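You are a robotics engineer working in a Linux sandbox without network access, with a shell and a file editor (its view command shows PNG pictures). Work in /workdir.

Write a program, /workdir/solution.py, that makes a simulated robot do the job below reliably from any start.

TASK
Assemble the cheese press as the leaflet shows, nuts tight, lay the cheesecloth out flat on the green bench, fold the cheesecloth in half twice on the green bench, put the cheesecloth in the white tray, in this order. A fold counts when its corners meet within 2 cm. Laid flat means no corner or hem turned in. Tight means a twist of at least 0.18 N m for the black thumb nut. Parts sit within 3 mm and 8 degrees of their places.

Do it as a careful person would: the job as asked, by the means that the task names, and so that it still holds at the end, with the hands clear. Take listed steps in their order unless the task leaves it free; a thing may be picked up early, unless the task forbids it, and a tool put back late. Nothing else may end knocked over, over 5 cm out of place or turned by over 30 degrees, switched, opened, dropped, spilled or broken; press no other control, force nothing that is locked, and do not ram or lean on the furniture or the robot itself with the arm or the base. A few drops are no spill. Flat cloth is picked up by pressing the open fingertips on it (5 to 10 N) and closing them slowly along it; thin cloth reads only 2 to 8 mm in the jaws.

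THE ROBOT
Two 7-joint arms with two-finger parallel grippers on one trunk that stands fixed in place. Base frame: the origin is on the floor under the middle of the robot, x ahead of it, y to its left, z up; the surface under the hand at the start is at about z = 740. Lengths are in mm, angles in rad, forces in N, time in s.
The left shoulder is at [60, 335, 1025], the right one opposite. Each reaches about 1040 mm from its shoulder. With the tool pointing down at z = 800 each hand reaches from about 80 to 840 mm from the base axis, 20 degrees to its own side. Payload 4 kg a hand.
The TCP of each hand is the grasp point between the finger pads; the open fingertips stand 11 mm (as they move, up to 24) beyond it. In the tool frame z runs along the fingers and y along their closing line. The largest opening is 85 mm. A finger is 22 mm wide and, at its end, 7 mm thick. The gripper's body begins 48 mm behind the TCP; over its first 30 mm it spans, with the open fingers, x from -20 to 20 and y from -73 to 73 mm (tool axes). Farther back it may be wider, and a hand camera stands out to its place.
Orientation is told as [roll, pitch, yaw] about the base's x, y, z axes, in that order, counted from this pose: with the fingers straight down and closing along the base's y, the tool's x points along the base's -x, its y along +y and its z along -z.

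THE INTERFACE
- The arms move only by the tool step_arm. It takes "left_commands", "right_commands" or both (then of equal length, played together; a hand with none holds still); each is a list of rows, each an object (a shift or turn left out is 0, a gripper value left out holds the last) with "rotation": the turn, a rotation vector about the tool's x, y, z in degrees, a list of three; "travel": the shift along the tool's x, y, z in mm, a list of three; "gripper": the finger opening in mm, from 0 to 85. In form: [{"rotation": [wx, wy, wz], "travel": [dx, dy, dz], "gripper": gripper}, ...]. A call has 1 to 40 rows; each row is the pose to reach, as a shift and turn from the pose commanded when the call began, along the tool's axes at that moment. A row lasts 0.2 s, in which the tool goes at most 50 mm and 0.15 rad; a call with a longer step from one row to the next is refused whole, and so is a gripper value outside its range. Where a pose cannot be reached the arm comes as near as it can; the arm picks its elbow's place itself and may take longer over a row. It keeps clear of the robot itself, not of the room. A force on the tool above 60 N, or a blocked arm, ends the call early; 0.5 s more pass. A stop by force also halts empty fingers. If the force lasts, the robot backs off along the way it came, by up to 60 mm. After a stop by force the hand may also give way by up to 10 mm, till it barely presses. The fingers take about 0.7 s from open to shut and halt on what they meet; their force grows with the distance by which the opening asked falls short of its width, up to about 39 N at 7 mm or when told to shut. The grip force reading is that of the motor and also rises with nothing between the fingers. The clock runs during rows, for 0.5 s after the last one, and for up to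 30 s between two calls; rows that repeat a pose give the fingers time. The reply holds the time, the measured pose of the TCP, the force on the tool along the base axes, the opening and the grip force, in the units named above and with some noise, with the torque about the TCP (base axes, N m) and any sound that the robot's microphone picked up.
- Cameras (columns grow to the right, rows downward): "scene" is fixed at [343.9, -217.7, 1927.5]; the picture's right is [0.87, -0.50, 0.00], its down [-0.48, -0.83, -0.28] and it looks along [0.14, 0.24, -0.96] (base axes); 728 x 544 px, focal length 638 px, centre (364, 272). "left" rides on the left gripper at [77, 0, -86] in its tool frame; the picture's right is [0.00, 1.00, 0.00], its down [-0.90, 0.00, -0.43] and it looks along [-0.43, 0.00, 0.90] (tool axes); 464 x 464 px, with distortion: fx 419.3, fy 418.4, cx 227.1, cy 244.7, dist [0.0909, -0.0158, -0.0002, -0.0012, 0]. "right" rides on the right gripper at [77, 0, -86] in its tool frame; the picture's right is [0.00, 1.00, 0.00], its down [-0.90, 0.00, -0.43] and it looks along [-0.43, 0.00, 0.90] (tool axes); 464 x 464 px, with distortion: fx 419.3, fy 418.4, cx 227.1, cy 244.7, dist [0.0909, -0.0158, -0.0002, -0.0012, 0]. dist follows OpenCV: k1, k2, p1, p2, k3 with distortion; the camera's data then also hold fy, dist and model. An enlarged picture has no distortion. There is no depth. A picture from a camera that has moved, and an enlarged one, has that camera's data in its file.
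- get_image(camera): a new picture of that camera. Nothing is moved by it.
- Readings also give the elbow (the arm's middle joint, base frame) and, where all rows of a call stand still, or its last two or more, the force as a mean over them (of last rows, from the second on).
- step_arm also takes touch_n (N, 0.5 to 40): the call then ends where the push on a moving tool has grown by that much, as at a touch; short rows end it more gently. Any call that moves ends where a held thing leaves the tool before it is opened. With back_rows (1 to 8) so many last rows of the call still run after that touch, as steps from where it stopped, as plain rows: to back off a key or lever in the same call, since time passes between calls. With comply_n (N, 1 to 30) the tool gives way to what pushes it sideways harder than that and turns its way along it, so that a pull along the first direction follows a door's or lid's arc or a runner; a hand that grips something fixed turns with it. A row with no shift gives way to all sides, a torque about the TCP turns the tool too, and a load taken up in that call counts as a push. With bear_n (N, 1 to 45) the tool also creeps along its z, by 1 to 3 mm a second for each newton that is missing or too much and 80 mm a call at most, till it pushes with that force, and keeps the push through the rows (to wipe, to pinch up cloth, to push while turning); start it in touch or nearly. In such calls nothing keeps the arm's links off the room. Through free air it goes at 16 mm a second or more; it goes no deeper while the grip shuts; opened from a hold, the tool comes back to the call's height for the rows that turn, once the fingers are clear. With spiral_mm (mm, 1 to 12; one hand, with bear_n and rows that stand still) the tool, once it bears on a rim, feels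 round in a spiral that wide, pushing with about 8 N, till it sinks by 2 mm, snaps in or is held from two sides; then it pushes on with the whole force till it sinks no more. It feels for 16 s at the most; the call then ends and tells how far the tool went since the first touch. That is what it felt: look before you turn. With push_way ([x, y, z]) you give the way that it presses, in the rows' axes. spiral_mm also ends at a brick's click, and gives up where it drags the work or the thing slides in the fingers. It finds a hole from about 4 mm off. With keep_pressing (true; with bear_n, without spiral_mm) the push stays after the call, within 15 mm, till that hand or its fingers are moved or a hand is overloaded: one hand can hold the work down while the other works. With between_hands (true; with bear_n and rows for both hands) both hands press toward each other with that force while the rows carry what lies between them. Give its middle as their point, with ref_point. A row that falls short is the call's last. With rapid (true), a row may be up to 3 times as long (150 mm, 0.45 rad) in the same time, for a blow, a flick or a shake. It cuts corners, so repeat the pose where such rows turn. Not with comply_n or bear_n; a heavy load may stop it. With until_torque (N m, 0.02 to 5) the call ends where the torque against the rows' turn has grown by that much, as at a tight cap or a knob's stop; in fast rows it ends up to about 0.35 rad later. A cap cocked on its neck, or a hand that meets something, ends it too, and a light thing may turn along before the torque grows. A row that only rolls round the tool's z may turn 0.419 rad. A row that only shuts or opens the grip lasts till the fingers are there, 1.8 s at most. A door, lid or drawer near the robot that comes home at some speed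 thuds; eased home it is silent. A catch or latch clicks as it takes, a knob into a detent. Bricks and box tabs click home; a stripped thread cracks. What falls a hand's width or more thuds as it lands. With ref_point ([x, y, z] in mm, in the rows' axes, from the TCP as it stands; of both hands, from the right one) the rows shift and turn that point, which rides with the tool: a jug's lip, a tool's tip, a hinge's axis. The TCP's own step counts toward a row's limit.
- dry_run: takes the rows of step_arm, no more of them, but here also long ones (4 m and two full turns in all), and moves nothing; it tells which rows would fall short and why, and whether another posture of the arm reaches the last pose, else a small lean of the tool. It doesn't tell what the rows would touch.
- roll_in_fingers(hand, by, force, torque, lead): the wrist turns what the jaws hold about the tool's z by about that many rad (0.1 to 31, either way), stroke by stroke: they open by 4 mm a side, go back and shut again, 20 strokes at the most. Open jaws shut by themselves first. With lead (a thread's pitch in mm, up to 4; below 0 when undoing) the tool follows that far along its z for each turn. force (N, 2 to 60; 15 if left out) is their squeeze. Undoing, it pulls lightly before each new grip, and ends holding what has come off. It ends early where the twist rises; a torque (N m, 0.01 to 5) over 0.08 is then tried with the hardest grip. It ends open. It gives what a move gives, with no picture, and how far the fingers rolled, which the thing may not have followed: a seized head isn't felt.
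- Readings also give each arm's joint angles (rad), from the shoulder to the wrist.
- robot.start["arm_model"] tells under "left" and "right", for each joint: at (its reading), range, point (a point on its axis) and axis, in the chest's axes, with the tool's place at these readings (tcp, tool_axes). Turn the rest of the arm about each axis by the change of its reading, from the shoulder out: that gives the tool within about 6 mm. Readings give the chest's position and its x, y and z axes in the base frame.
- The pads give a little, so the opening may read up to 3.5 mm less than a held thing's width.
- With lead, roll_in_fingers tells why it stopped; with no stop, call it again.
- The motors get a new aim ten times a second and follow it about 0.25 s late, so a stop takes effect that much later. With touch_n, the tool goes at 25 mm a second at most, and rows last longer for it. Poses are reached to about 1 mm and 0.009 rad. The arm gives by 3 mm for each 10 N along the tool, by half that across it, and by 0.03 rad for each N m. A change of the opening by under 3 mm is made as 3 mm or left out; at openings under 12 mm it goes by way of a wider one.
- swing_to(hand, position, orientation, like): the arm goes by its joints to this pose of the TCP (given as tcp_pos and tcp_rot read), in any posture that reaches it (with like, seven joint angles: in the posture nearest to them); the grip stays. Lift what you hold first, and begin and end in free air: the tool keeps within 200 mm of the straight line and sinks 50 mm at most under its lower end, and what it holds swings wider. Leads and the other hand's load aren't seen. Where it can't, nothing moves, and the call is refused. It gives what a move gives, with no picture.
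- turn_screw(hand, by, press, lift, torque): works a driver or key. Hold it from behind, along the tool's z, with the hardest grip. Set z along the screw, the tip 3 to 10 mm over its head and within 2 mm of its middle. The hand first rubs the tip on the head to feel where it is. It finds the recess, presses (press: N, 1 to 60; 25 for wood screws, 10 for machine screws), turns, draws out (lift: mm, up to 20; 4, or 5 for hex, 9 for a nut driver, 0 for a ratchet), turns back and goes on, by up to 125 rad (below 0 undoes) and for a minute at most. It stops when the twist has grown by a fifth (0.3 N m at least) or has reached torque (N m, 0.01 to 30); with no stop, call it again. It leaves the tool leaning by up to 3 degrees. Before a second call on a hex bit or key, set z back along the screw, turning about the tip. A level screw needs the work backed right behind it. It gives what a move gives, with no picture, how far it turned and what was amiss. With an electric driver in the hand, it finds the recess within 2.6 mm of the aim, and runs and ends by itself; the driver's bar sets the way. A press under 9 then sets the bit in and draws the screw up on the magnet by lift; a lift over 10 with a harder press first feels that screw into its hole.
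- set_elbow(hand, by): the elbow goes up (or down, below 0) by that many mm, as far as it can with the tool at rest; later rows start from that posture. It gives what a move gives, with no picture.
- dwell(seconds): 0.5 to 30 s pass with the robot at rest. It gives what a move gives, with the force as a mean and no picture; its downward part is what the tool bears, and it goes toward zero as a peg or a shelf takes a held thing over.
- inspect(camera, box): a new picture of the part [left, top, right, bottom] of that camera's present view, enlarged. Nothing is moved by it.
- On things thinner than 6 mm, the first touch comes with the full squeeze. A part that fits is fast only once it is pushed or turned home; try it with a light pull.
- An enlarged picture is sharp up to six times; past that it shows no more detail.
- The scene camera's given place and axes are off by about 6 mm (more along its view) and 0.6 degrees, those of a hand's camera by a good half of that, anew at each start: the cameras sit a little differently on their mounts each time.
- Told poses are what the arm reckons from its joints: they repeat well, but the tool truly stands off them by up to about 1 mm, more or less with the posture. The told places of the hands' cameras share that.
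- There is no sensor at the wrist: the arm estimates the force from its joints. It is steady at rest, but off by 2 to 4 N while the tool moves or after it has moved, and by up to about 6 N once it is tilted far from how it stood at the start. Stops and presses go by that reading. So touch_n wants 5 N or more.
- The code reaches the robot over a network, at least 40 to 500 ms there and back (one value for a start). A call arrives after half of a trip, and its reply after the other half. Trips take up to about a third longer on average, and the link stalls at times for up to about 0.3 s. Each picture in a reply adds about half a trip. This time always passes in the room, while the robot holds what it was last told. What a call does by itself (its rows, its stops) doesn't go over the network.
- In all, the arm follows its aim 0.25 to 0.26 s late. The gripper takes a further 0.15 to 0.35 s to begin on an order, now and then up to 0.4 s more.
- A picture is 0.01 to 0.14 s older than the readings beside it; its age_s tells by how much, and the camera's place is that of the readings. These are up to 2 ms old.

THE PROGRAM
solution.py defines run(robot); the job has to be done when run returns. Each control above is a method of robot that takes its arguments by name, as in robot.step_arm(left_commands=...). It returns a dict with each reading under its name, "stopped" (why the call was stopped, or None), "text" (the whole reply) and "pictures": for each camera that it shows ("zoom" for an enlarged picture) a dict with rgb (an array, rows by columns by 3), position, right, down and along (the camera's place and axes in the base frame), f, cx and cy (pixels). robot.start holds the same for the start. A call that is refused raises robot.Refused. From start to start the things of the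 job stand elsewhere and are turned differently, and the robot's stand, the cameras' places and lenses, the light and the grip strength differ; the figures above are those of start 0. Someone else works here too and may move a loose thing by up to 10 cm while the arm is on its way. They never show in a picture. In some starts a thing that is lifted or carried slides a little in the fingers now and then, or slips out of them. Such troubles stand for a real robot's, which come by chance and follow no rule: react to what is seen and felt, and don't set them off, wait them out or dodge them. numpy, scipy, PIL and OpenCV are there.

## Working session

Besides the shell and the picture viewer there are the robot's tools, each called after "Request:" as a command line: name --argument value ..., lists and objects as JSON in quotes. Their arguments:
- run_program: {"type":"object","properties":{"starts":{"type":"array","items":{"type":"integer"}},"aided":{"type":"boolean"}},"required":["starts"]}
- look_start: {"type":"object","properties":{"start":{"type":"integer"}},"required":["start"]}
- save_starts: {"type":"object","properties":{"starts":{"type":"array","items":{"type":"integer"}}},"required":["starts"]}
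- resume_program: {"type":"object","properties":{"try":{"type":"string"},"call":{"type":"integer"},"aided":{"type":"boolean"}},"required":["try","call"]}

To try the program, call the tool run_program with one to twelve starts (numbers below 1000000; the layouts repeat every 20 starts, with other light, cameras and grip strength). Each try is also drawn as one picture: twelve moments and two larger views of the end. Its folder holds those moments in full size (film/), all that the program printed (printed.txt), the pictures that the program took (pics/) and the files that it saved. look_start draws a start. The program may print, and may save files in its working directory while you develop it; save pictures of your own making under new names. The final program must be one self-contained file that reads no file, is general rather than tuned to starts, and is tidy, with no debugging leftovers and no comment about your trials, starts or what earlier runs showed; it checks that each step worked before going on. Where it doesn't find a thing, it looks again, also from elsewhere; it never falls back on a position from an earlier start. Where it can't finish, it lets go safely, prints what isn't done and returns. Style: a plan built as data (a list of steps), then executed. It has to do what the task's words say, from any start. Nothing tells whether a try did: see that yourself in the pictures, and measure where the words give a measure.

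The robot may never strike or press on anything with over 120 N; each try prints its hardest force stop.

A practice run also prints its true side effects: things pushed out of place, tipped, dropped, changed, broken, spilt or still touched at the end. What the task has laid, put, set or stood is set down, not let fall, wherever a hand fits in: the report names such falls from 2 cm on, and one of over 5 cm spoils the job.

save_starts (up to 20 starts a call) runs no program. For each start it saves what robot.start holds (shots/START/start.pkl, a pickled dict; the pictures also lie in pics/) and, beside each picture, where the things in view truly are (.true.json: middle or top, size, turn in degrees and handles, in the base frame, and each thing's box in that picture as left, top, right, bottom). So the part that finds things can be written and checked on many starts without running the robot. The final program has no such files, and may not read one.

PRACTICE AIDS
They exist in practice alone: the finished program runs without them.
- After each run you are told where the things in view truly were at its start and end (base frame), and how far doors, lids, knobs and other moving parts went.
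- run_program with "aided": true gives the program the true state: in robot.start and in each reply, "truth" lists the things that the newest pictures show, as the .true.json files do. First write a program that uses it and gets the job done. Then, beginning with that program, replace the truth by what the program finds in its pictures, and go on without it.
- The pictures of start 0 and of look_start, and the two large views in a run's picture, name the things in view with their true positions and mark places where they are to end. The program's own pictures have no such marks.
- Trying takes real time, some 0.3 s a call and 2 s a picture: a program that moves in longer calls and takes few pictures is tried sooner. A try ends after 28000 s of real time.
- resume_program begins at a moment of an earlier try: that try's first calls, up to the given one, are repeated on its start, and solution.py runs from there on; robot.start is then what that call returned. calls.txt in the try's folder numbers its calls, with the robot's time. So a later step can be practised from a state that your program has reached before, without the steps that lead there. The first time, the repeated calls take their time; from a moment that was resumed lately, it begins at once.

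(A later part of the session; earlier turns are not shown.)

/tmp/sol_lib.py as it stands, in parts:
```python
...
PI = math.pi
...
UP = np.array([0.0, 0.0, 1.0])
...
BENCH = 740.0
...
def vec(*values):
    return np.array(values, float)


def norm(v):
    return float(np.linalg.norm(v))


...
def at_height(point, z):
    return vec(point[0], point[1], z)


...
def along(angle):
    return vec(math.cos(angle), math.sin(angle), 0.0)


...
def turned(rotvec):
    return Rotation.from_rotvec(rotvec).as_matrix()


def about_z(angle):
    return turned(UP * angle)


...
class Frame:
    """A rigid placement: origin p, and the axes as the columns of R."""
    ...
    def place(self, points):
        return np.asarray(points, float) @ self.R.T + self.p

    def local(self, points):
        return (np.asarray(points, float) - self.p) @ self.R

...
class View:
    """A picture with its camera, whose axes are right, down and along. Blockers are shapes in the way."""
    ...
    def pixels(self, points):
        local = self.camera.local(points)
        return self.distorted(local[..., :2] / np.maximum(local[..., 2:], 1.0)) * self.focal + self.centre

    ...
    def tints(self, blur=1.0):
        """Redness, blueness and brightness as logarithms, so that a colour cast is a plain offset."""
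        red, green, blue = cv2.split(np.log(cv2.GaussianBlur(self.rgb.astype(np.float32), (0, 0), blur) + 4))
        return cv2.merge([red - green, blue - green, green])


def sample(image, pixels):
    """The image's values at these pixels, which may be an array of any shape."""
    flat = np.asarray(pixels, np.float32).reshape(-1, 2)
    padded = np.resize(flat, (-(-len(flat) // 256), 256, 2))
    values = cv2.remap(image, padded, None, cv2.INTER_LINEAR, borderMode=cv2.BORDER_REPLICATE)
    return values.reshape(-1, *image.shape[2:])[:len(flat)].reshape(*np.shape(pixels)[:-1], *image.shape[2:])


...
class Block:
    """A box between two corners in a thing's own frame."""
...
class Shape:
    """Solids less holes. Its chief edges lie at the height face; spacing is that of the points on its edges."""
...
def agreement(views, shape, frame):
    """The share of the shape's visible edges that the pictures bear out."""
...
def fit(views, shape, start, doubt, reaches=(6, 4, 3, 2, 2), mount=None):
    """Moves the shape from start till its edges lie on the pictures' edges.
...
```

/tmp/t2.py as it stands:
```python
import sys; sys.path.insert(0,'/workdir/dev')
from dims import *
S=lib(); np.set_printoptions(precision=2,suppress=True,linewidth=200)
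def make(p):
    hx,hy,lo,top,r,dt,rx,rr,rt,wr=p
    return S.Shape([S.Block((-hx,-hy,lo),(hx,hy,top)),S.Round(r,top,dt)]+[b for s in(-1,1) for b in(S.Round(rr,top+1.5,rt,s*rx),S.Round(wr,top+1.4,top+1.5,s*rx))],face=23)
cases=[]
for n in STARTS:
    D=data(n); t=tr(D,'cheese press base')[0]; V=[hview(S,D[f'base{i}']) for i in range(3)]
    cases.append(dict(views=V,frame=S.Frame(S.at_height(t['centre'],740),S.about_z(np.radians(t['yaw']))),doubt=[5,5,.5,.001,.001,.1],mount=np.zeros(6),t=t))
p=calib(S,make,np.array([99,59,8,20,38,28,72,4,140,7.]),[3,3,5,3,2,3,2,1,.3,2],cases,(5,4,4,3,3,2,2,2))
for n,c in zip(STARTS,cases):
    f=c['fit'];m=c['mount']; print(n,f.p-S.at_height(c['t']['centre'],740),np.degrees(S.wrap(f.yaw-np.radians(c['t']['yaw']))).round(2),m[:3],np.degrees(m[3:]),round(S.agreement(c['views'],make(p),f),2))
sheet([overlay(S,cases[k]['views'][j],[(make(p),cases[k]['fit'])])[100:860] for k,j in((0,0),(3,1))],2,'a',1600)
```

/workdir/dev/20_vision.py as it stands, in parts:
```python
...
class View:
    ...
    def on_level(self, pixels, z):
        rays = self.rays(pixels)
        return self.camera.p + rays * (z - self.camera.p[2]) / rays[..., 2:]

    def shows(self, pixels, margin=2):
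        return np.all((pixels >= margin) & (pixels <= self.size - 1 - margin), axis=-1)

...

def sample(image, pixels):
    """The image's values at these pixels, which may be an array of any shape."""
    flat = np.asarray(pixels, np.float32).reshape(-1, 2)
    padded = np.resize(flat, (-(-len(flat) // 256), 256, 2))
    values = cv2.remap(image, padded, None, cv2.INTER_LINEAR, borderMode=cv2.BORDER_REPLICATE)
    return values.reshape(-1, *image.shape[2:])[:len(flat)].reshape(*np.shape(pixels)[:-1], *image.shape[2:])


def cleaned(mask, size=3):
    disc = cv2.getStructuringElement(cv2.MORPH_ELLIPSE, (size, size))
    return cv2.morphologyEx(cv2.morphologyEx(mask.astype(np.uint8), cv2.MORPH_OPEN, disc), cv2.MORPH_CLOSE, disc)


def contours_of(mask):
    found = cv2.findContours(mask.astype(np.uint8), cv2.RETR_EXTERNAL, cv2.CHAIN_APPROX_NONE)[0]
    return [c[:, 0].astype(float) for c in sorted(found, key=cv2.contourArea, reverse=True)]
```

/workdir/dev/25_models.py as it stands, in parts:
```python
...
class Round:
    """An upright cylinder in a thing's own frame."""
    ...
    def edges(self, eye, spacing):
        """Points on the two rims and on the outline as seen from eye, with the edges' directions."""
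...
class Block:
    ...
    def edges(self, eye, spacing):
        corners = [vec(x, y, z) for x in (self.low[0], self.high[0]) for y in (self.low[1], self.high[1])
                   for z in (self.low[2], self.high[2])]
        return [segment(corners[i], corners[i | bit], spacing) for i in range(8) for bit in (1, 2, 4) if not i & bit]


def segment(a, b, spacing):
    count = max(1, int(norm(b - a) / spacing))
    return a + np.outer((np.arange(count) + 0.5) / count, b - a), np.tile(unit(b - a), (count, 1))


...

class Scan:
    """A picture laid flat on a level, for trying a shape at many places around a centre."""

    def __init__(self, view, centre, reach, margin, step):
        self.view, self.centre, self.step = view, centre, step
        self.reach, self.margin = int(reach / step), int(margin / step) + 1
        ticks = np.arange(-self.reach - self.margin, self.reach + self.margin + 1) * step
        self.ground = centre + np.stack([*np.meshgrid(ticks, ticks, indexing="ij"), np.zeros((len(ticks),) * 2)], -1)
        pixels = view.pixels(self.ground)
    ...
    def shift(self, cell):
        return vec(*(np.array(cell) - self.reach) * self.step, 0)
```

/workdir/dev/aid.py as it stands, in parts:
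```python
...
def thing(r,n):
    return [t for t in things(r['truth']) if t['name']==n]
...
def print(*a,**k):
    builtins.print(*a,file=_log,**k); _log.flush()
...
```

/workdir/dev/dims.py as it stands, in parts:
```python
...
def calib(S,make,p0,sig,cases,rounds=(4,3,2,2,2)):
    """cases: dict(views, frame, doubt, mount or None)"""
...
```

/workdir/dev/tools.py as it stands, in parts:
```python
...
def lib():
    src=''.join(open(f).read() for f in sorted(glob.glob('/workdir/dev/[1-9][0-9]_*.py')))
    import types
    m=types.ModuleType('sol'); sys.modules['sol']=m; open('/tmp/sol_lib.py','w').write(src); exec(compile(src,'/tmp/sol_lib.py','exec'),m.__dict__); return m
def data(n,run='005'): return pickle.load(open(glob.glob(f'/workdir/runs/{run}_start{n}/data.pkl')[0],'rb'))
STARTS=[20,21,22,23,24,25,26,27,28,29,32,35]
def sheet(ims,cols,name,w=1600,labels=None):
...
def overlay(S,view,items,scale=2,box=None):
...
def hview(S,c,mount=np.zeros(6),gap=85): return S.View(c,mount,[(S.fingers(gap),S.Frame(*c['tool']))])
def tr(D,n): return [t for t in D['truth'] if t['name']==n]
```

```bash
cd /workdir; sed -i 's/np.array(\[99,59,8,20,38,28,72,4,140,7.\]),\[3,3,5,3,2,3,2,1,.3,2\]/np.array([99.5,59.4,4,22,38,27,72,3.9,140,7.]),[3,3,5,3,2,3,.003,1,3,2]/' /tmp/t2.py; python3 /tmp/t2.py; python3 - <<'E'
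import sys; sys.path.insert(0,'/workdir/dev')
from tools import *
for n in STARTS[:5]:
    c=data(n)['base0']; print(c['f'],c['fy'],c['cx'],c['cy'],c['dist'], (c['position']-c['tool'][0])@c['tool'][1])
c=data(23)['base1']['rgb']; c2=data(22)['base0']['rgb']; c3=data(24)['base2']['rgb']
sheet([c[90:330,20:300],c2[60:300,40:320],c3[60:300,140:420]],3,'a',1800)
E
```

```text
5 [ 99.64  59.45   0.56  19.04  38.    23.46  72.     3.81 136.87   6.89] 0.746
4 [ 99.66  59.46   0.08  18.84  38.01  23.1   72.     3.82 136.5    6.85] 0.764
4 [ 99.7   59.49  -0.05  18.82  38.03  23.    72.     3.83 136.47   6.82] 0.765
3 [ 99.68  59.48  -0.28  18.95  38.06  23.11  72.     3.84 136.51   6.85] 0.767
3 [ 99.67  59.48  -0.32  18.99  38.07  23.14  72.     3.85 136.52   6.86] 0.768
2 [ 99.62  59.46  -0.26  19.14  38.09  23.26  72.     3.88 136.57   6.89] 0.769
2 [ 99.6   59.45  -0.18  19.23  38.1   23.33  72.     3.89 136.6    6.92] 0.771
2 [ 99.58  59.44  -0.14  19.29  38.11  23.37  72.     3.9  136.6    6.94] 0.771
20 [-0.93 -1.44 -0.04] -0.1 [-2.61 -1.91 -3.42] [0.26 0.3  0.21] 0.73
21 [-0.41  2.12 -0.18] -0.04 [  2.55   1.53 -11.36] [-0.07 -0.34 -0.26] 0.77
22 [-0.51 -1.36 -0.07] -0.3 [-3.41  2.37 -3.08] [-0.37  0.    0.13] 0.8
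23 [-1.17  0.61  0.09] 0.33 [-0.36 -0.66  4.57] [0.16 0.32 0.17] 0.74
24 [-0.06  1.92  0.02] -0.29 [ 1.74 -0.84  0.27] [-0.15  0.13 -0.01] 0.83
25 [-1.32 -1.71 -0.06] 0.18 [-3.84 -0.26 -4.09] [-0.6   0.08  0.19] 0.74
26 [0.84 0.08 0.06] -0.34 [ 1.85 -0.98  3.12] [0.12 0.24 0.05] 0.73
27 [ 0.98 -1.14 -0.06] -0.28 [ 1.94 -1.39 -4.77] [0.26 0.16 0.08] 0.82
28 [-0.45  0.45 -0.06] 0.22 [-0.37 -1.58 -5.78] [-0.09  0.19  0.3 ] 0.8
29 [-0.18 -1.94 -0.06] -0.25 [ 4.15  2.28 -2.59] [ 0.04  0.13 -0.05] 0.73
32 [-0.76 -1.21  0.03] 0.02 [2.61 0.11 2.73] [ 0.01  0.1  -0.05] 0.76
35 [1.04 0.98 0.01] -0.5 [1.83 0.89 1.07] [ 0.01 -0.22 -0.22] 0.81
419.3 418.4 227.1 244.7 [ 0.0909 -0.0158 -0.0002 -0.0012  0.    ] [ 75.7719434   -0.93449193 -85.14692782]
419.3 418.4 227.1 244.7 [ 0.0909 -0.0158 -0.0002 -0.0012  0.    ] [ 76.56316404  -0.57865376 -81.54604265]
419.3 418.4 227.1 244.7 [ 0.0909 -0.0158 -0.0002 -0.0012  0.    ] [ 7.58452139e+01  3.23001192e-02 -8.51279184e+01]
419.3 418.4 227.1 244.7 [ 0.0909 -0.0158 -0.0002 -0.0012  0.    ] [ 77.42961926  -0.94549284 -85.15709074]
419.3 418.4 227.1 244.7 [ 0.0909 -0.0158 -0.0002 -0.0012  0.    ] [ 77.97080561   0.6136643  -85.2456268 ]
```

View /workdir/v/a.png

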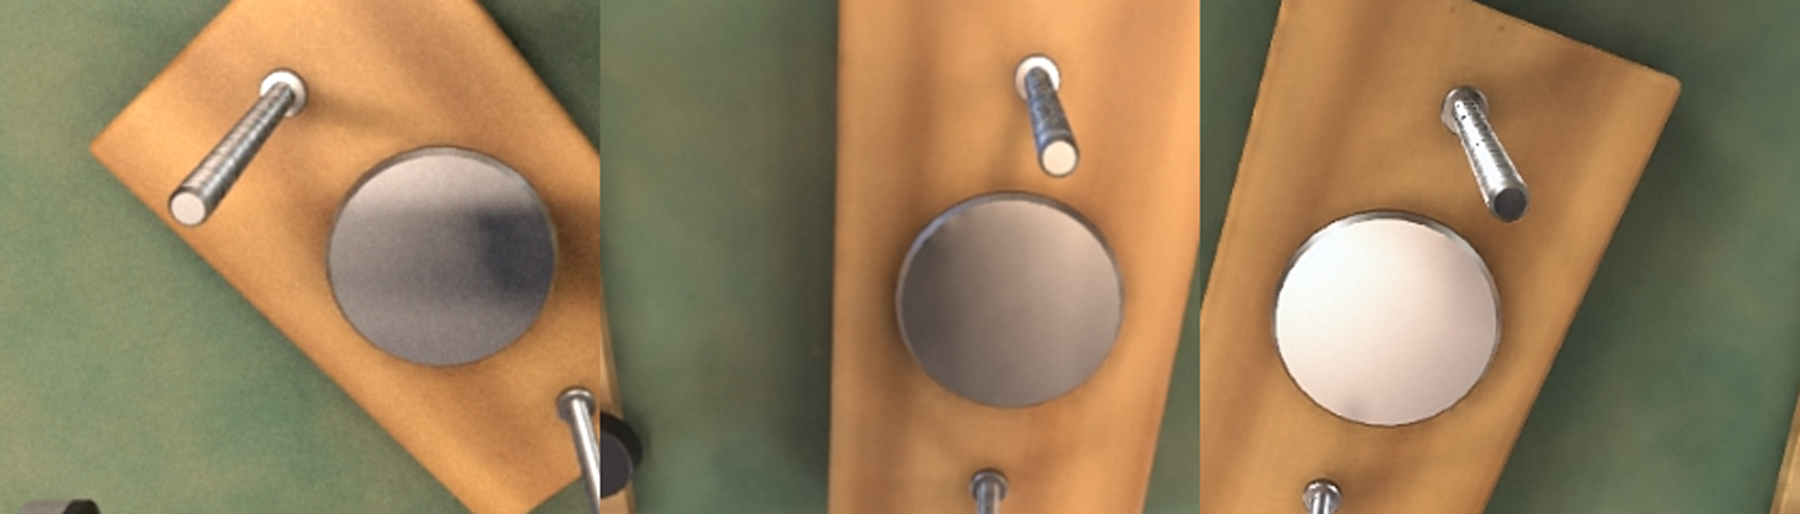

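```bash
cd /workdir; cat > /tmp/t3.py <<'E'
import sys; sys.path.insert(0,'/workdir/dev')
from dims import *
S=lib(); np.set_printoptions(precision=2,suppress=True,linewidth=200)
R=S.Round
BASE=S.Shape([S.Block((-99.6,-59.5,3.2),(99.6,59.5,22.7)),R(38.1,22.7,26.8)]+[b for x in(-72,72) for b in(R(3.9,24.2,140,x),R(6.9,24.1,24.2,x))],face=23)
M={};DD={}
for n in STARTS:
    D=DD[n]=data(n); t=tr(D,'cheese press base')[0]; V=[hview(S,D[f'base{i}']) for i in range(3)]; m=np.zeros(6)
    f=S.fit(V,BASE,S.Frame(S.at_height(t['centre'],740),S.about_z(np.radians(t['yaw']))),[10,10,.3,.001,.001,.1],(14,10,6,4,3,2,2),m); M[n]=m; print(n,m[:3],np.degrees(m[3:]),round(S.agreement(V,BASE,f),2))
pickle.dump(M,open('/tmp/mounts.pkl','wb'))
parts={'hoop':('cheese hoop',[1],lambda p:S.Shape([R(p[0],0,p[2])],[R(p[1],0,p[2])],face=52),[43,39,52],52),
'follower':('wooden follower',[2],lambda p:S.Shape([R(p[0],0,p[1]),R(p[2],p[1],p[3])],face=12),[38,12,16,70],70),
'bar':('press bar',[0],lambda p:S.Shape([S.Block((-p[0],-p[1],0),(p[0],p[1],p[2]))],[R(p[3],0,p[2],x) for x in(-p[4],p[4])],face=18),[92,15,18,5.5,72],18),
'nut':('black thumb nut',[3,4],lambda p:S.Shape([R(p[0],0,p[1])],[R(p[2],0,p[1])],face=16,spacing=2.5),[16,16,4.5],16)}
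ims=[]
for k,(nm,ii,make,p0,H) in parts.items():
    cases=[]
    for n in STARTS:
        if n==28: continue
        for t,i in zip(tr(DD[n],nm),ii):
            if t['tilt']: continue
            cases.append(dict(views=[hview(S,DD[n][j],M[n]) for j in(f'part{i}','board')],frame=S.Frame(np.array(t['centre'])-S.UP*H/2,S.about_z(np.radians(t['yaw']))),doubt=[3,3,.7,.005,.005,.02]))
    print(k); p=calib(S,make,np.array(p0,float),[2]*len(p0),cases,(4,3,2,2))
    E=np.array([c['fit'].p-c['frame'].p for c in cases]); print(' err mean',E.mean(0),'sd',E.std(0))
    ims+=[cv2.resize(overlay(S,c['views'][0],[(make(p),c['fit'])],3,{'nut':50,'bar':190}.get(k,120)),(450,450),interpolation=cv2.INTER_AREA) for c in cases[:2]]
sheet(ims,4,'a',1800)
E
python3 /tmp/t3.py
```

```text
20 [-2.59 -0.61 -6.53] [0.22 0.3  0.2 ] 0.73
21 [  2.51   2.98 -14.64] [-0.09 -0.34 -0.26] 0.77
22 [-3.42  3.86 -6.3 ] [-0.38  0.    0.13] 0.8
23 [-0.39  0.78  1.47] [0.15 0.32 0.18] 0.73
24 [ 1.59  0.52 -2.86] [-0.18  0.16  0.  ] 0.83
25 [-2.64  2.57 -7.42] [-0.38 -0.12  0.04] 0.76
26 [ 1.85  0.43 -0.02] [0.11 0.24 0.06] 0.72
27 [ 1.9   0.11 -7.98] [0.26 0.17 0.08] 0.82
28 [-0.39 -0.14 -8.98] [-0.1   0.19  0.29] 0.8
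29 [ 4.18  3.71 -5.82] [ 0.03  0.12 -0.06] 0.73
32 [ 2.65  1.54 -0.43] [ 0.    0.09 -0.05] 0.76
35 [ 1.81  2.32 -2.1 ] [ 0.   -0.22 -0.21] 0.81
hoop
4 [43.16 38.96 50.8 ] 0.777
3 [43.18 38.92 50.58] 0.811
2 [43.17 38.9  50.49] 0.816
2 [43.17 38.89 50.47] 0.818
 err mean [-0.5  -0.1   1.09] sd [0.45 1.27 0.28]
follower
4 [37.61 12.62 15.92 69.43] 0.625
3 [37.52 12.89 15.91 69.62] 0.648
2 [37.49 12.98 15.93 69.75] 0.65
2 [37.48 13.03 15.94 69.78] 0.652
 err mean [-0.61 -0.38  0.22] sd [0.8  1.48 0.14]
bar
4 [92.35 15.2  17.61  4.94 72.5 ] 0.759
3 [92.32 15.21 17.7   4.87 72.47] 0.824
2 [92.3  15.19 17.73  4.86 72.44] 0.826
2 [92.29 15.18 17.74  4.85 72.43] 0.827
 err mean [-1.06 -0.48  0.16] sd [0.81 1.23 0.37]
nut
4 [15.87 15.08  4.18] 0.659
3 [15.82 14.87  4.12] 0.706
2 [15.79 15.01  4.12] 0.697
2 [15.77 15.14  4.09] 0.709
 err mean [-0.82 -0.3   0.73] sd [0.66 1.3  0.24]
```

```bash
cd /workdir; cat >> dev/25_models.py <<'E'


@dataclass
class Kind:
    """A kind of rigid thing. It rests with its origin near the height rest and may be tilted by up to tilt."""
    name: str
    shape: Shape
    rest: float
    reach: float
    tilt: float = 0.0
    period: float = 0.0
    patch: tuple = ()
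    tint: tuple = ()

    def postures(self, yaws, tilted):
        turns = [np.zeros(3)]
        if tilted and self.period:
            turns += [vec(roll, 0, 0) for roll in self.tilt * vec(-1, -0.67, -0.33, 0.33, 0.67, 1)]
        elif tilted:
            turns += [along(way * PI / 4) * tilt for way in range(8) for tilt in np.arange(self.tilt, 0.1, -0.33)]
        return [about_z(yaw) @ turned(turn) for yaw in yaws for turn in turns]

    def doubt(self, loose):
        tilt = 0.25 if loose and self.tilt else 0.002
        return vec(6, 6, 5 if loose and self.tilt else 0.3, tilt, tilt, 0.08 if self.period else 0.001)


def candidates(view, kind, centre, reach, step, yaws, tilted, count):
    """The best rough placements of a thing within reach of centre, each in its own posture."""
    pivot = UP * kind.shape.face
    scan = Scan(view, at_height(centre, kind.rest) + pivot, reach, kind.reach + 20, step)
    found = []
    for turn in kind.postures(yaws, tilted):
        frame = Frame(scan.centre - turn @ pivot, turn)
        scores = scan.scores(kind.shape, frame)
        peaks = np.argwhere(scores == ndimage.maximum_filter(scores, 7))
        for cell in sorted(map(tuple, peaks), key=lambda cell: -scores[cell])[:1 if tilted else count]:
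            found.append((scores[cell], Frame(frame.p + scan.shift(cell), turn)))
    return [frame for _, frame in sorted(found, key=lambda item: -item[0])[:count]]
E
cat > dev/30_parts.py <<'E'


# ---------------------------------------------------------------- the things of the job

def ring(radius, z):
    return tuple(along(i * PI / 6) * radius + UP * z for i in range(12))


ROD_X = 72.0
ROD_TOP = 140.0
BOARD_TOP = 749.0
BASE = Kind("base", Shape([Block((-99.6, -59.5, 3.2), (99.6, 59.5, 22.7)), Round(38.1, 22.7, 26.8)]
                          + [body for x in (-ROD_X, ROD_X) for body in (Round(3.9, 24.2, ROD_TOP, x), Round(6.9, 24.1, 24.2, x))],
                          face=22.7),
            rest=BENCH, reach=118, period=PI, patch=ring(50, 23))
HOOP = Kind("hoop", Shape([Round(43.1, 0.8, 51.6)], [Round(38.9, 0.8, 51.6)], face=51.6),
            rest=BOARD_TOP, reach=45, tilt=0.2, patch=ring(41, 52))
FOLLOWER = Kind("follower", Shape([Round(37.5, 0.2, 13.2), Round(15.9, 13.2, 70.0)], face=13.2, spacing=3.0),
                rest=BOARD_TOP, reach=45, tilt=0.2, patch=ring(9, 70))
BAR = Kind("bar", Shape([Block((-92.1, -15.1, 0.2), (92.1, 15.1, 17.9))], [Round(4.85, 0.2, 17.9, x) for x in (-ROD_X, ROD_X)],
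                        face=17.9),
           rest=BOARD_TOP + 4, reach=95, tilt=0.65, period=PI, patch=tuple(vec(x, 0, 18) for x in range(-55, 56, 10)))
NUT = Kind("nut", Shape([Round(15.8, 0.7, 15.8)], [Round(4.1, 0.7, 15.8)], face=15.8, spacing=2.5),
           rest=BOARD_TOP - 2, reach=18, tilt=0.7, patch=ring(10, 16))
TRAY = Kind("tray", Shape([Block((-120, -120, 0), (120, 120, 30))], [Block((-117, -117, 4), (117, 117, 30))], face=30, spacing=8.0),
            rest=BENCH, reach=170, period=PI / 2, patch=ring(118, 30))
E
cat > /tmp/t4.py <<'E'
import sys; sys.path.insert(0,'/workdir/dev')
from dims import *
S=lib(); np.set_printoptions(precision=2,suppress=True,linewidth=200)
NM={'base':'cheese press base','hoop':'cheese hoop','follower':'wooden follower','bar':'press bar','nut':'black thumb nut','tray':'white tray'}
for K in (S.BASE,S.HOOP,S.FOLLOWER,S.BAR,S.NUT,S.TRAY):
  print(K.name)
  for n in STARTS:
    D=data(n); V=S.View(D['scene']); t0=time.time(); F=V.tints(); u=F[...,0]; bench=np.median(F[u<np.percentile(u,15)],0)
    C=S.candidates(V,K,S.vec(500,300 if K is not S.TRAY else -300,0),330,2.5,np.arange(0,K.period,4/K.reach) if K.period else [0],False,12)
    out=[]
    for i,c in enumerate(C):
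        f=S.fit([V],K.shape,c,K.doubt(False),(3,2,2)); a=S.agreement([V],K.shape,f)
        e=min(S.norm((f.p-t['centre'])[:2]) for t in tr(D,NM[K.name])); tint=np.median(S.sample(F,V.pixels(f.place(K.patch))),0)-bench
        out.append((a,e,i,tint))
    out.sort(key=lambda o:-o[0]); good=[o for o in out if o[1]<30][:2 if K is S.NUT else 1]; bad=[o for o in out if o[1]>=30][:1]
    print(' ',n,*[f'{o[0]:.2f} e{o[1]:.0f} #{o[2]} {o[3]}' for o in good],' | ',*[f'{o[0]:.2f} {o[3]}' for o in bad],f'{time.time()-t0:.1f}s')
E
python3 /tmp/t4.py
```

```text
base
  20 0.79 e13 #0 [ 0.39 -0.18  0.26]  |  2.2s
  21 0.69 e11 #0 [ 0.4  -0.13  0.34]  |  1.9s
  22 0.81 e12 #4 [ 0.4  -0.17  0.28]  |  2.0s
  23 0.83 e8 #1 [ 0.38 -0.11  0.35]  |  2.9s
  24 0.80 e10 #3 [ 0.45 -0.22  0.14]  |  2.3s
  25 0.82 e9 #1 [ 0.45 -0.2   0.2 ]  |  2.2s
  26 0.78 e17 #2 [ 0.37 -0.13  0.35]  |  0.52 [ 0.34 -0.14  0.24] 2.0s
  27 0.80 e13 #3 [ 0.27 -0.06  0.29]  |  1.8s
  28 0.78 e8 #2 [ 0.4  -0.18  0.25]  |  1.8s
  29 0.82 e23 #4 [ 0.44 -0.21  0.2 ]  |  2.3s
  32 0.78 e14 #0 [ 0.44 -0.2   0.21]  |  2.4s
  35 0.80 e4 #3 [ 0.34 -0.12  0.37]  |  2.0s
hoop
  20 0.66 e15 #0 [0.13 0.17 0.33]  |  0.50 [ 0.26  0.1  -0.97] 0.2s
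  21 0.88 e8 #0 [0.16 0.18 0.53]  |  0.45 [ 0.35  0.08 -0.35] 0.2s
  22 0.95 e12 #0 [0.1  0.2  0.52]  |  0.51 [ 0.25  0.04 -0.43] 0.2s
  23 0.69 e15 #0 [0.16 0.17 0.55]  |  0.48 [ 0.27  0.14 -0.5 ] 0.3s
  24 0.90 e12 #0 [0.14 0.2  0.58]  |  0.45 [0.23 0.1  0.02] 0.2s
  25 0.94 e8 #0 [0.18 0.15 0.49]  |  0.43 [0.24 0.09 0.06] 0.2s
  26 0.93 e16 #0 [0.14 0.16 0.53]  |  0.54 [ 0.26  0.12 -1.22] 0.2s
  27 0.91 e13 #0 [0.14 0.19 0.39]  |  0.46 [0.2  0.09 0.09] 0.2s
  28 0.93 e8 #0 [0.13 0.18 0.47]  |  0.51 [ 0.26  0.13 -0.71] 0.2s
  29 0.92 e25 #0 [0.18 0.17 0.46]  |  0.54 [ 0.3   0.08 -0.8 ] 0.2s
  32 0.94 e13 #0 [0.16 0.15 0.57]  |  0.41 [ 0.39  0.04 -1.16] 0.2s
  35 0.85 e3 #0 [0.07 0.19 0.57]  |  0.41 [ 0.32  0.01 -0.05] 0.2s
follower
  20 0.77 e12 #2 [ 0.39 -0.16  0.27]  |  0.59 [0.16 0.13 0.16] 0.2s
  21 0.71 e9 #2 [ 0.43 -0.15  0.28]  |  0.60 [ 0.24  0.07 -0.1 ] 0.2s
  22 0.80 e11 #1 [ 0.42 -0.2   0.24]  |  0.56 [0.12 0.22 0.31] 0.2s
  23 0.70 e11 #2 [ 0.4  -0.14  0.36]  |  0.59 [0.23 0.09 0.07] 0.2s
  24 0.75 e10 #3 [ 0.46 -0.25  0.2 ]  |  0.48 [0.24 0.15 0.56] 0.2s
  25 0.76 e8 #3 [ 0.47 -0.21  0.1 ]  |  0.49 [ 0.48  0.01 -0.54] 0.2s
  26 0.74 e16 #2 [ 0.4  -0.16  0.3 ]  |  0.66 [0.1  0.22 0.65] 0.2s
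  27 0.68 e12 #2 [ 0.31 -0.09  0.26]  |  0.54 [0.2  0.13 0.01] 0.2s
  28 0.76 e8 #3 [ 0.42 -0.22  0.2 ]  |  0.58 [0.18 0.14 0.02] 0.2s
  29 0.66 e22 #0 [ 0.45 -0.26  0.18]  |  0.51 [0.18 0.17 0.31] 0.2s
  32 0.74 e11 #2 [ 0.45 -0.21  0.19]  |  0.49 [ 0.21  0.14 -0.06] 0.2s
  35 0.76 e3 #2 [ 0.37 -0.13  0.33]  |  0.48 [ 0.25  0.08 -0.06] 0.2s
bar
  20 0.88 e13 #0 [ 0.43  0.02 -0.11]  |  0.56 [ 0.38  0.05 -0.78] 1.0s
  21  |  0.58 [ 0.32  0.08 -0.42] 0.9s
  22  |  0.73 [ 0.36  0.06 -0.57] 1.0s
  23 0.85 e12 #2 [ 0.45  0.05 -0.05]  |  0.53 [ 0.35  0.1  -0.4 ] 1.0s
  24  |  0.71 [ 0.39  0.05 -0.92] 0.9s
  25 0.67 e8 #0 [ 0.52  0.03 -0.57]  |  0.65 [ 0.31  0.1  -0.51] 0.9s
  26 0.72 e14 #0 [ 0.52  0.03 -0.46]  |  0.62 [ 0.34  0.08 -0.28] 1.0s
  27  |  0.59 [ 0.33 -0.07  0.22] 1.0s
  28  |  0.71 [ 0.31  0.08 -0.59] 1.0s
  29 0.87 e25 #1 [ 0.49  0.   -0.22]  |  0.61 [ 0.45 -0.21  0.19] 0.8s
  32 0.63 e14 #0 [ 0.47  0.06 -0.51]  |  0.60 [ 0.44 -0.2   0.16] 1.3s
  35 0.78 e4 #1 [ 0.42  0.05 -0.06]  |  0.51 [ 0.39 -0.12  0.31] 1.1s
nut
  20 0.71 e8 #0 [ 0.16  0.23 -1.06] 0.55 e6 #1 [ 0.28  0.06 -0.26]  |  0.63 [ 0.49 -0.3  -0.4 ] 0.2s
  21 0.84 e9 #0 [ 0.27  0.13 -0.02] 0.79 e11 #1 [0.26 0.13 0.05]  |  0.57 [ 0.48 -0.26 -0.13] 0.1s
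  22 0.93 e11 #0 [ 0.25  0.11 -0.21] 0.87 e13 #1 [ 0.25  0.11 -0.1 ]  |  0.70 [ 0.23  0.16 -0.77] 0.1s
  23 0.86 e12 #1 [0.24 0.15 0.  ] 0.81 e10 #0 [ 0.22  0.1  -0.99]  |  0.54 [ 0.44  0.05 -0.11] 0.2s
  24 0.89 e10 #0 [ 0.27  0.15 -0.38] 0.87 e9 #1 [ 0.25  0.17 -0.57]  |  0.67 [ 0.32  0.1  -0.59] 0.2s
  25 0.88 e8 #1 [ 0.27  0.13 -0.26] 0.87 e9 #0 [ 0.24  0.17 -0.68]  |  0.60 [ 0.31  0.1  -0.53] 0.2s
  26 0.91 e16 #0 [ 0.25  0.12 -0.11] 0.88 e16 #1 [ 0.18  0.21 -0.74]  |  0.56 [ 0.26  0.06 -1.59] 0.2s
  27 0.87 e12 #0 [ 0.25  0.12 -0.13] 0.86 e12 #1 [ 0.26  0.13 -0.28]  |  0.61 [ 0.19  0.19 -1.12] 0.2s
  28 0.89 e8 #1 [ 0.22  0.15 -0.53] 0.86 e8 #0 [ 0.23  0.14 -0.5 ]  |  0.60 [ 0.28  0.09 -1.49] 0.2s
  29 0.91 e24 #0 [ 0.29  0.07 -0.22] 0.91 e23 #1 [ 0.29  0.08 -0.22]  |  0.69 [ 0.44 -0.24  0.26] 0.2s
  32 0.85 e11 #1 [ 0.27  0.13 -0.28] 0.82 e13 #0 [ 0.27  0.13 -0.25]  |  0.48 [ 0.37  0.1  -1.53] 0.2s
  35 0.85 e2 #1 [0.2  0.16 0.15] 0.62 e3 #0 [ 0.2   0.14 -0.82]  |  0.53 [ 0.39  0.07 -0.01] 0.1s
tray
  20 0.64 e10 #2 [0.15 0.11 0.46]  |  1.2s
  21 0.60 e14 #1 [0.19 0.12 0.52]  |  0.9s
  22 0.65 e10 #0 [0.15 0.13 0.48]  |  1.1s
  23 0.66 e15 #1 [0.17 0.12 0.55]  |  1.0s
  24 0.57 e4 #3 [0.21 0.11 0.45]  |  1.1s
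  25 0.70 e9 #0 [0.22 0.09 0.4 ]  |  1.1s
  26 0.61 e20 #1 [0.16 0.11 0.51]  |  1.1s
  27 0.68 e5 #0 [0.11 0.16 0.45]  |  0.34 [-0.02 -0.01 -0.06] 1.1s
  28 0.71 e10 #1 [0.17 0.09 0.48]  |  0.43 [0.15 0.08 0.47] 1.2s
  29 0.70 e19 #1 [0.21 0.1  0.47]  |  1.0s
  32 0.54 e12 #0 [0.19 0.11 0.54]  |  1.0s
  35 0.67 e2 #0 [0.16 0.11 0.46]  |  1.1s
```

```bash
cd /workdir; python3 - <<'E'
s=open('dev/25_models.py').read()
i=s.index('class Scan:')
s=s[:i]+'''@dataclass
class Kind:
    """A kind of rigid thing: about where its origin rests, how far it spreads and how much it may lie tilted.

    period is the turn after which it looks the same (0 if it is round); tint is its colour at the points patch.
    """
    name: str
    shape: Shape
    rest: float
    spread: float
    patch: np.ndarray
    tint: tuple
    tilt: float = 0.0
    period: float = 0.0

    def yaws(self, middle, half_range):
        return middle + np.arange(-half_range, half_range + 1e-6, 4 / self.spread) if self.period else [0.0]

    def tilts(self):
        if self.period:
            return [vec(roll, 0, 0) for roll in np.unique(self.tilt * np.linspace(-1, 1, 7))]
        return [np.zeros(3)] + [along(way * PI / 4) * tilt for way in range(8) for tilt in np.arange(self.tilt, 0.1, -0.33)]

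    def doubt(self, level=False):
        loose = self.tilt > 0 and not level
        tilt = 0.25 if loose else 0.002
        return vec(6, 6, 5 if loose else 0.3, tilt, tilt, 0.08 if self.period else 0.001)


class Scan:
    """A picture laid flat on the level of a thing's chief edges, for trying the thing at many places."""

    def __init__(self, view, kind, centre, reach, step, likeness=None):
        self.view, self.kind, self.step = view, kind, step
        self.centre = at_height(centre, kind.rest + kind.shape.face)
        self.reach, self.margin = int(reach / step), int((kind.spread + 25) / step)
        ticks = np.arange(-self.reach - self.margin, self.reach + self.margin + 1) * step
        pixels = view.pixels(self.centre + np.stack(np.meshgrid(ticks, ticks, 0.0, indexing="ij"), -1)[:, :, 0])
        blur = max(0.3, 0.4 * step * view.focal[0] / norm(view.camera.p - self.centre))
        flat = np.log(sample(cv2.GaussianBlur(view.smooth, (0, 0), blur), pixels) + 20)
        across, down = (cv2.Sobel(flat, cv2.CV_32F, a, 1 - a, scale=1 / 8) for a in (0, 1))
        slopes = [np.linalg.norm(across * math.cos(a) + down * math.sin(a), axis=-1) for a in np.arange(12) * PI / 12]
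        weight = view.shows(pixels) / (np.hypot(slopes[0], slopes[6]) + 0.04)
        self.edges = [cv2.GaussianBlur(np.maximum(slopes[i] - slopes[i - 6], 0) * weight, (0, 0), 0.6) for i in range(12)]
        self.likeness = None if likeness is None else sample(likeness, pixels)

    def flattened(self, points):
        return (self.view.on_level(self.view.pixels(points), self.centre[2]) - self.centre)[:, :2]

    def mean_over(self, maps, spots):
        side = 2 * self.reach + 1
        cells = np.clip(np.rint(spots / self.step).astype(int) + self.margin, 0, 2 * self.margin)
        return sum(image[i:i + side, j:j + side] for image, (i, j) in zip(maps, cells)) / len(cells)

    def peaks(self, turn, count):
        """The best places for the thing in this posture, as (score, frame)."""
        shape = self.kind.shape
        frame = Frame(self.centre - turn @ UP * shape.face, turn)
        points, directions = shape.edges(frame.local(self.view.camera.p))
        chief = np.abs(points[:, 2] - shape.face) < 25
        spots = self.flattened(frame.place(points[chief]))
        ahead = self.flattened(frame.place(points[chief] + directions[chief])) - spots
        ways = np.rint(np.arctan2(ahead[:, 1], ahead[:, 0]) * 12 / PI + 6).astype(int) % 12
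        scores = self.mean_over([self.edges[way] for way in ways], spots)
        if self.likeness is not None:
            patch = self.flattened(frame.place(self.kind.patch))
            scores = scores * self.mean_over([self.likeness] * len(patch), patch)
        cells = np.argwhere(scores == ndimage.maximum_filter(scores, 7))
        cells = cells[np.argsort(-scores[tuple(cells.T)])[:count]]
        return [(scores[tuple(cell)], Frame(frame.p + vec(*(cell - self.reach) * self.step, 0), turn)) for cell in cells]


def find_from_afar(view, kind, centre, reach):
    """Places on the bench where the scene camera may show such a thing, the likeliest first."""
    tints = view.bench_tints()
    likeness = np.exp(-0.5 * (((tints[..., 0] - kind.tint[0]) / 0.14) ** 2 + ((tints[..., 1] - kind.tint[1]) / 0.1) ** 2))
    likeness = ((0.2 + likeness) * bench_area(tints, 35 * view.focal[0] / norm(view.camera.p - centre))).astype(np.float32)
    scan = Scan(view, kind, centre, reach, 2.5, likeness)
    peaks = [peak for yaw in kind.yaws(0, kind.period / 2) for peak in scan.peaks(about_z(yaw), 5)]
    rated = []
    for _, rough in sorted(peaks, key=lambda peak: -peak[0])[:8]:
        frame = fit([view], kind.shape, rough, kind.doubt(level=True), (3, 2, 2))
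        colour = float(np.median(sample(likeness, view.pixels(frame.place(kind.patch)))))
        rated.append((agreement([view], kind.shape, frame) * min(1.0, colour + 0.3), frame))
    found = []
    for rating, frame in sorted(rated, key=lambda item: -item[0]):
        if rating > 0.35 and all(norm(frame.p - other.p) > 25 for other in found):
            found.append(frame)
    return found


def find_nearby(view, kind, guess, reach):
    """The best placement of a thing within reach of guess in a hand's picture, and how well it agrees."""
    scan = Scan(view, kind, guess.p, reach, 1.0 if kind.spread < 50 else 1.5)
    peaks = [peak for yaw in kind.yaws(guess.yaw, 0.13) for tilt in kind.tilts()
             for peak in scan.peaks(about_z(yaw) @ turned(tilt), 1)]
    frames = [fit([view], kind.shape, rough, kind.doubt(), (7, 5, 4, 3, 2, 2))
              for _, rough in sorted(peaks, key=lambda peak: -peak[0])[:12]]
    return max(((frame, agreement([view], kind.shape, frame)) for frame in frames), key=lambda item: item[1])
'''
open('dev/25_models.py','w').write(s)
s=open('dev/20_vision.py').read()
s=s.replace('''

def sample(image''','''
    def bench_tints(self, blur=1.0):
        """The tints less those of the bench, which is the least red of what the picture shows."""
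        tints = self.tints(blur)
        return tints - np.median(tints[tints[..., 0] < np.percentile(tints[..., 0], 15)], axis=0)


def sample(image''')
s+='''

def bench_area(tints, margin):
    """A mask of the bench with all that lies on it, widened by margin pixels."""
    green = cleaned((tints[..., 0] < 0.09) & (np.abs(tints[..., 1]) < 0.08), 5)
    outlines = [c for c in contours_of(green) if len(c) > 40]
    if not outlines:
        return np.ones_like(green)
    hull = cv2.convexHull(np.concatenate(outlines).astype(np.int32))
    area = cv2.fillConvexPoly(np.zeros_like(green), hull, 1)
    return cv2.polylines(area, [hull], True, 1, max(1, int(2 * margin)))
'''
open('dev/20_vision.py','w').write(s)
E
cat > dev/30_parts.py <<'E'


# ---------------------------------------------------------------- the things of the job

def ring(radius, z):
    return np.array([along(i * PI / 6) * radius + UP * z for i in range(12)])


ROD_X = 72.0
ROD_TOP = 140.0
RODS = [body for x in (-ROD_X, ROD_X) for body in (Round(3.9, 24.2, ROD_TOP, x), Round(6.9, 24.1, 24.2, x))]
BAR_HOLES = [Round(4.85, 0.2, 17.9, x) for x in (-ROD_X, ROD_X)]

BASE = Kind("base", Shape([Block((-99.6, -59.5, 3.2), (99.6, 59.5, 22.7)), Round(38.1, 22.7, 26.8), *RODS], face=22.7),
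            rest=BENCH, spread=118, patch=ring(50, 23), tint=(0.39, -0.16), period=PI)
HOOP = Kind("hoop", Shape([Round(43.1, 0.8, 51.6)], [Round(38.9, 0.8, 51.6)], face=51.6),
            rest=BENCH + 9, spread=45, patch=ring(41, 52), tint=(0.14, 0.18), tilt=0.2)
FOLLOWER = Kind("follower", Shape([Round(37.5, 0.2, 13.2), Round(15.9, 13.2, 70.0)], face=13.2, spacing=3.0),
                rest=BENCH + 9, spread=45, patch=ring(27, 13), tint=(0.42, -0.18), tilt=0.2)
BAR = Kind("bar", Shape([Block((-92.1, -15.1, 0.2), (92.1, 15.1, 17.9))], BAR_HOLES, face=17.9),
           rest=BENCH + 13, spread=95, patch=segment(vec(-60, 0, 18), vec(60, 0, 18), 10)[0], tint=(0.47, 0.03),
           tilt=0.65, period=PI)
NUT = Kind("nut", Shape([Round(15.8, 0.7, 15.8)], [Round(4.1, 0.7, 15.8)], face=15.8, spacing=2.5),
           rest=BENCH + 7, spread=18, patch=ring(10, 16), tint=(0.23, 0.14), tilt=0.7)
TRAY = Kind("tray", Shape([Block((-120, -120, 0), (120, 120, 30))], [Block((-117, -117, 4), (117, 117, 30))], face=30, spacing=8.0),
            rest=BENCH, spread=170, patch=ring(118, 30), tint=(0.17, 0.11), period=PI / 2)
E
cat > /tmp/t4.py <<'E'
import sys; sys.path.insert(0,'/workdir/dev')
from dims import *
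S=lib(); np.set_printoptions(precision=1,suppress=True,linewidth=200); M=pickle.load(open('/tmp/mounts.pkl','rb'))
NM={'base':'cheese press base','hoop':'cheese hoop','follower':'wooden follower','bar':'press bar','nut':'black thumb nut','tray':'white tray'}
IDX={'hoop':[1],'follower':[2],'bar':[0],'nut':[3,4]}; HH={'hoop':52,'follower':70,'bar':18,'nut':16}
ims=[]
for K in (S.BASE,S.HOOP,S.FOLLOWER,S.BAR,S.NUT,S.TRAY):
  print(K.name,end=': '); lines=[]
  for n in STARTS:
    D=data(n); V=S.View(D['scene']); t0=time.time()
    C=S.find_from_afar(V,K,S.vec(500,300 if K is not S.TRAY else -300,750),330)
    print([int(min(S.norm((f.p-t['centre'])[:2]) for t in tr(D,NM[K.name]))) for f in C[:3 if K is S.NUT else 2]],end='')
    if n==28: continue
    for t,i in zip(tr(D,NM[K.name]),IDX.get(K.name,[])):
        v=hview(S,D[f'part{i}'],M[n]); t0=time.time()
        f,a=S.find_nearby(v,K,S.Frame(np.array(t['centre'])+np.random.uniform(-12,12,3),S.about_z(np.radians(t['yaw']+3))),35)
        e=f.place([0,0,HH[K.name]/2])-t['centre']; et=np.degrees(f.tilt)-t['tilt']
        if t['tilt'] or abs(et)>2 or np.abs(e).max()>3 or a<.6:
            lines.append(f"   {n} a={a:.2f} e={e} tilt {np.degrees(f.tilt):.1f}/{t['tilt']} {time.time()-t0:.1f}s")
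            if t['tilt']>15 or abs(et)>3: ims.append(cv2.resize(overlay(S,v,[(K.shape,f)],3,{'nut':50,'bar':190}.get(K.name,120)),(360,360),interpolation=cv2.INTER_AREA))
  print(); print('\n'.join(lines))
sheet(ims[:10],5,'a',1800)
E
python3 /tmp/t4.py
```

```text
base: [12][11][11][7][9][8][16][12, 260][8][22][13][3]

hoop: [13, 16][8, 414][11, 26][14][11, 523][7, 510][15][12, 543][7][24][13, 465][3, 517]
   20 a=0.90 e=[-1.6 -1.   0.1] tilt 11.0/11 0.4s
   23 a=0.90 e=[-1.9  0.3  0.4] tilt 11.0/11 0.5s
follower: [11, 140][9, 159][10, 154][10, 182][10, 217][8, 152][16, 105][11, 125][7][22, 135][11, 142][2, 139]
   25 a=0.57 e=[-0.5 -1.5  0.9] tilt 0.4/0 0.3s
   29 a=0.72 e=[ 0.7 -0.9  2.2] tilt 11.2/11 0.3s
   32 a=0.58 e=[-0.2 -1.7  0.2] tilt 0.2/0 0.3s
bar: [12, 450][7, 513][12, 17][12][428, 399][8][13, 39][14, 22][5][24][14][4]
   21 a=0.88 e=[-0.7  1.7 -0.1] tilt 3.8/5 0.6s
   25 a=0.79 e=[-1.2 -1.3  0.7] tilt 21.0/21 0.6s
   26 a=0.73 e=[1.8 2.  4.9] tilt 29.7/27 0.6s
   32 a=0.78 e=[-1.1 -1.5  1.1] tilt 37.1/36 0.5s
nut: [13, 7, 252][9, 10, 228][11, 12, 182][11, 9, 158][9, 9, 361][8, 9, 364][15, 16, 108][12, 11, 80][8, 8, 174][23, 22, 245][11, 13, 123][2, 3, 213]
   20 a=0.73 e=[-2.  -1.4 -0.9] tilt 40.3/39 0.2s
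   20 a=0.83 e=[-2.7 -1.4 -1.1] tilt 7.1/0 0.2s
   21 a=0.81 e=[-1.4  2.2 -0.2] tilt 8.3/0 0.2s
   21 a=0.82 e=[-1.6  1.7 -0.1] tilt 7.0/0 0.2s
   22 a=0.80 e=[-0.5 -2.   1.3] tilt 7.8/0 0.2s
   22 a=0.83 e=[-1.5 -1.2 -0.8] tilt 5.1/0 0.2s
   23 a=0.72 e=[-1.5  0.9  1.9] tilt 44.4/43 0.2s
   23 a=0.79 e=[-3.2  0.6 -0.9] tilt 6.3/0 0.2s
   24 a=0.85 e=[-2.7  2.7 -1. ] tilt 7.0/0 0.2s
   24 a=0.85 e=[-1.5  1.5  0.5] tilt 7.1/0 0.2s
   25 a=0.81 e=[-2.9 -1.  -1.2] tilt 6.9/0 0.2s
   25 a=0.77 e=[-3.5 -1.7 -2.6] tilt 3.8/5 0.2s
   26 a=0.71 e=[-0.3 -0.1  1.6] tilt 13.9/16 0.2s
   26 a=0.80 e=[-1.5  0.2 -1.7] tilt 3.2/0 0.2s
   27 a=0.80 e=[-1.1 -0.7 -0.5] tilt 6.2/0 0.3s
   29 a=0.79 e=[-1.  -1.1 -0.6] tilt 5.8/0 0.2s
   29 a=0.83 e=[-2.1 -1.  -3. ] tilt 2.8/0 0.2s
   32 a=0.82 e=[-1.1 -1.7 -0.9] tilt 5.1/0 0.2s
   32 a=0.81 e=[-1.9 -1.  -0.4] tilt 6.8/0 0.2s
   35 a=0.86 e=[1.3 1.1 1. ] tilt 34.0/38 0.2s
   35 a=0.79 e=[-0.4  1.4 -0.6] tilt 5.8/0 0.2s
tray: [9][13][9][15][4][8][19][4][10][18][11][1]
```

```bash
cd /workdir; cat > /tmp/t5.py <<'E'
import sys; sys.path.insert(0,'/workdir/dev')
from dims import *
S=lib(); np.set_printoptions(precision=2,suppress=True,linewidth=200); M=pickle.load(open('/tmp/mounts.pkl','rb')); R=S.Round
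ims=[]
for n,i,j in ((22,0,3),(24,0,3),(35,1,4)):
    D=data(n); t=tr(D,'black thumb nut')[i]; v=hview(S,D[f'part{j}'],M[n])
    f=S.fit([v],S.NUT.shape,S.Frame(np.array(t['centre'])-S.UP*8),[5,5,.5,.002,.002,.002]); v.rgb=(255*(v.rgb/255)**.6).astype('u1')
    ims.append(overlay(S,v,[(S.NUT.shape,f)],5,45))
D=data(24); V=S.View(D['scene']); T=V.bench_tints(); A=S.bench_area(T,18); im=V.rgb.copy(); im[A==0]//=3
ims.append(cv2.resize(im,(450,336)))
sheet(ims,4,'a',1800)
E
python3 /tmp/t5.py
```

```text
(no output)
```

View /workdir/v/a.png

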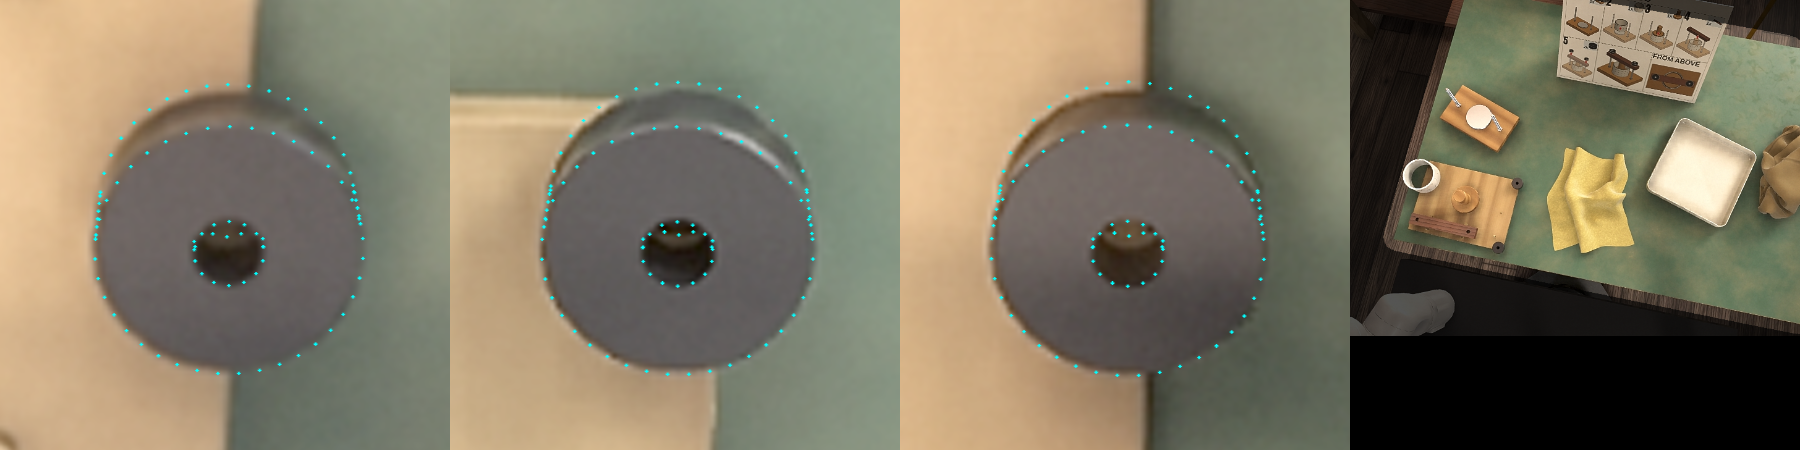

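```bash
cd /workdir; python3 - <<'E'
s=open('dev/25_models.py').read()
i=s.index('def find_from_afar'); j=s.index('def find_nearby')
s=s[:i]+'''def distinct(rated, apart):
    """The frames of (rating, frame) pairs, the best first, without those too near a better one."""
    kept = []
    for _, frame in sorted(rated, key=lambda item: -item[0]):
        if all(norm(frame.p - other.p) > apart for other in kept):
            kept.append(frame)
    return kept


def find_from_afar(view, kind, centre, reach):
    """Places on the bench where the scene camera may show such a thing, the likeliest first."""
    tints = view.bench_tints()
    off_colour = np.hypot((tints[..., 0] - kind.tint[0]) / 0.14, (tints[..., 1] - kind.tint[1]) / 0.1)
    overhang = 0.5 * (kind.rest + kind.shape.face - BENCH) * view.focal[0] / norm(view.camera.p - centre)
    likeness = ((0.2 + np.exp(-0.5 * off_colour ** 2)) * bench_area(tints, overhang)).astype(np.float32)
    scan = Scan(view, kind, centre, reach, 2.5, likeness)
    rated = []
    for rough in distinct([peak for yaw in kind.yaws(0, kind.period / 2) for peak in scan.peaks(about_z(yaw), 8)], 10)[:12]:
        frame = fit([view], kind.shape, rough, kind.doubt(level=True), (3, 2, 2))
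        colour = float(np.mean(sample(likeness, view.pixels(frame.place(kind.patch)))))
        rated.append((agreement([view], kind.shape, frame) * min(1.0, colour + 0.1), frame))
    return distinct([item for item in rated if item[0] > 0.35], 25)


'''+s[j:]
open('dev/25_models.py','w').write(s)
s=open('/tmp/t3.py').read()
s=s.replace("lambda p:S.Shape([R(p[0],0,p[1])],[R(p[2],0,p[1])],face=16,spacing=2.5),[16,16,4.5]","lambda p:S.Shape([R(p[0],p[3],p[1])],[R(p[2],p[3],p[1]),],face=16,spacing=2.5),[16,16,4.5,3]").replace("    cases=[]\n","    cases=[]\n    if k!='nut': continue\n").replace("; print(n,m[:3]",";0 and print(n,m[:3]").replace("[3,3,.7,.005,.005,.02]","[3,3,.3,.002,.002,.02]")
open('/tmp/t3.py','w').write(s)
E
python3 /tmp/t3.py
```

```text
nut
4 [15.9  16.72  4.07  5.8 ] 0.73
3 [15.88 16.91  4.04  6.16] 0.826
2 [15.86 17.01  4.04  6.2 ] 0.828
2 [15.85 17.05  4.04  6.2 ] 0.829
 err mean [-0.15 -0.16  0.01] sd [0.71 1.35 0.1 ]
```

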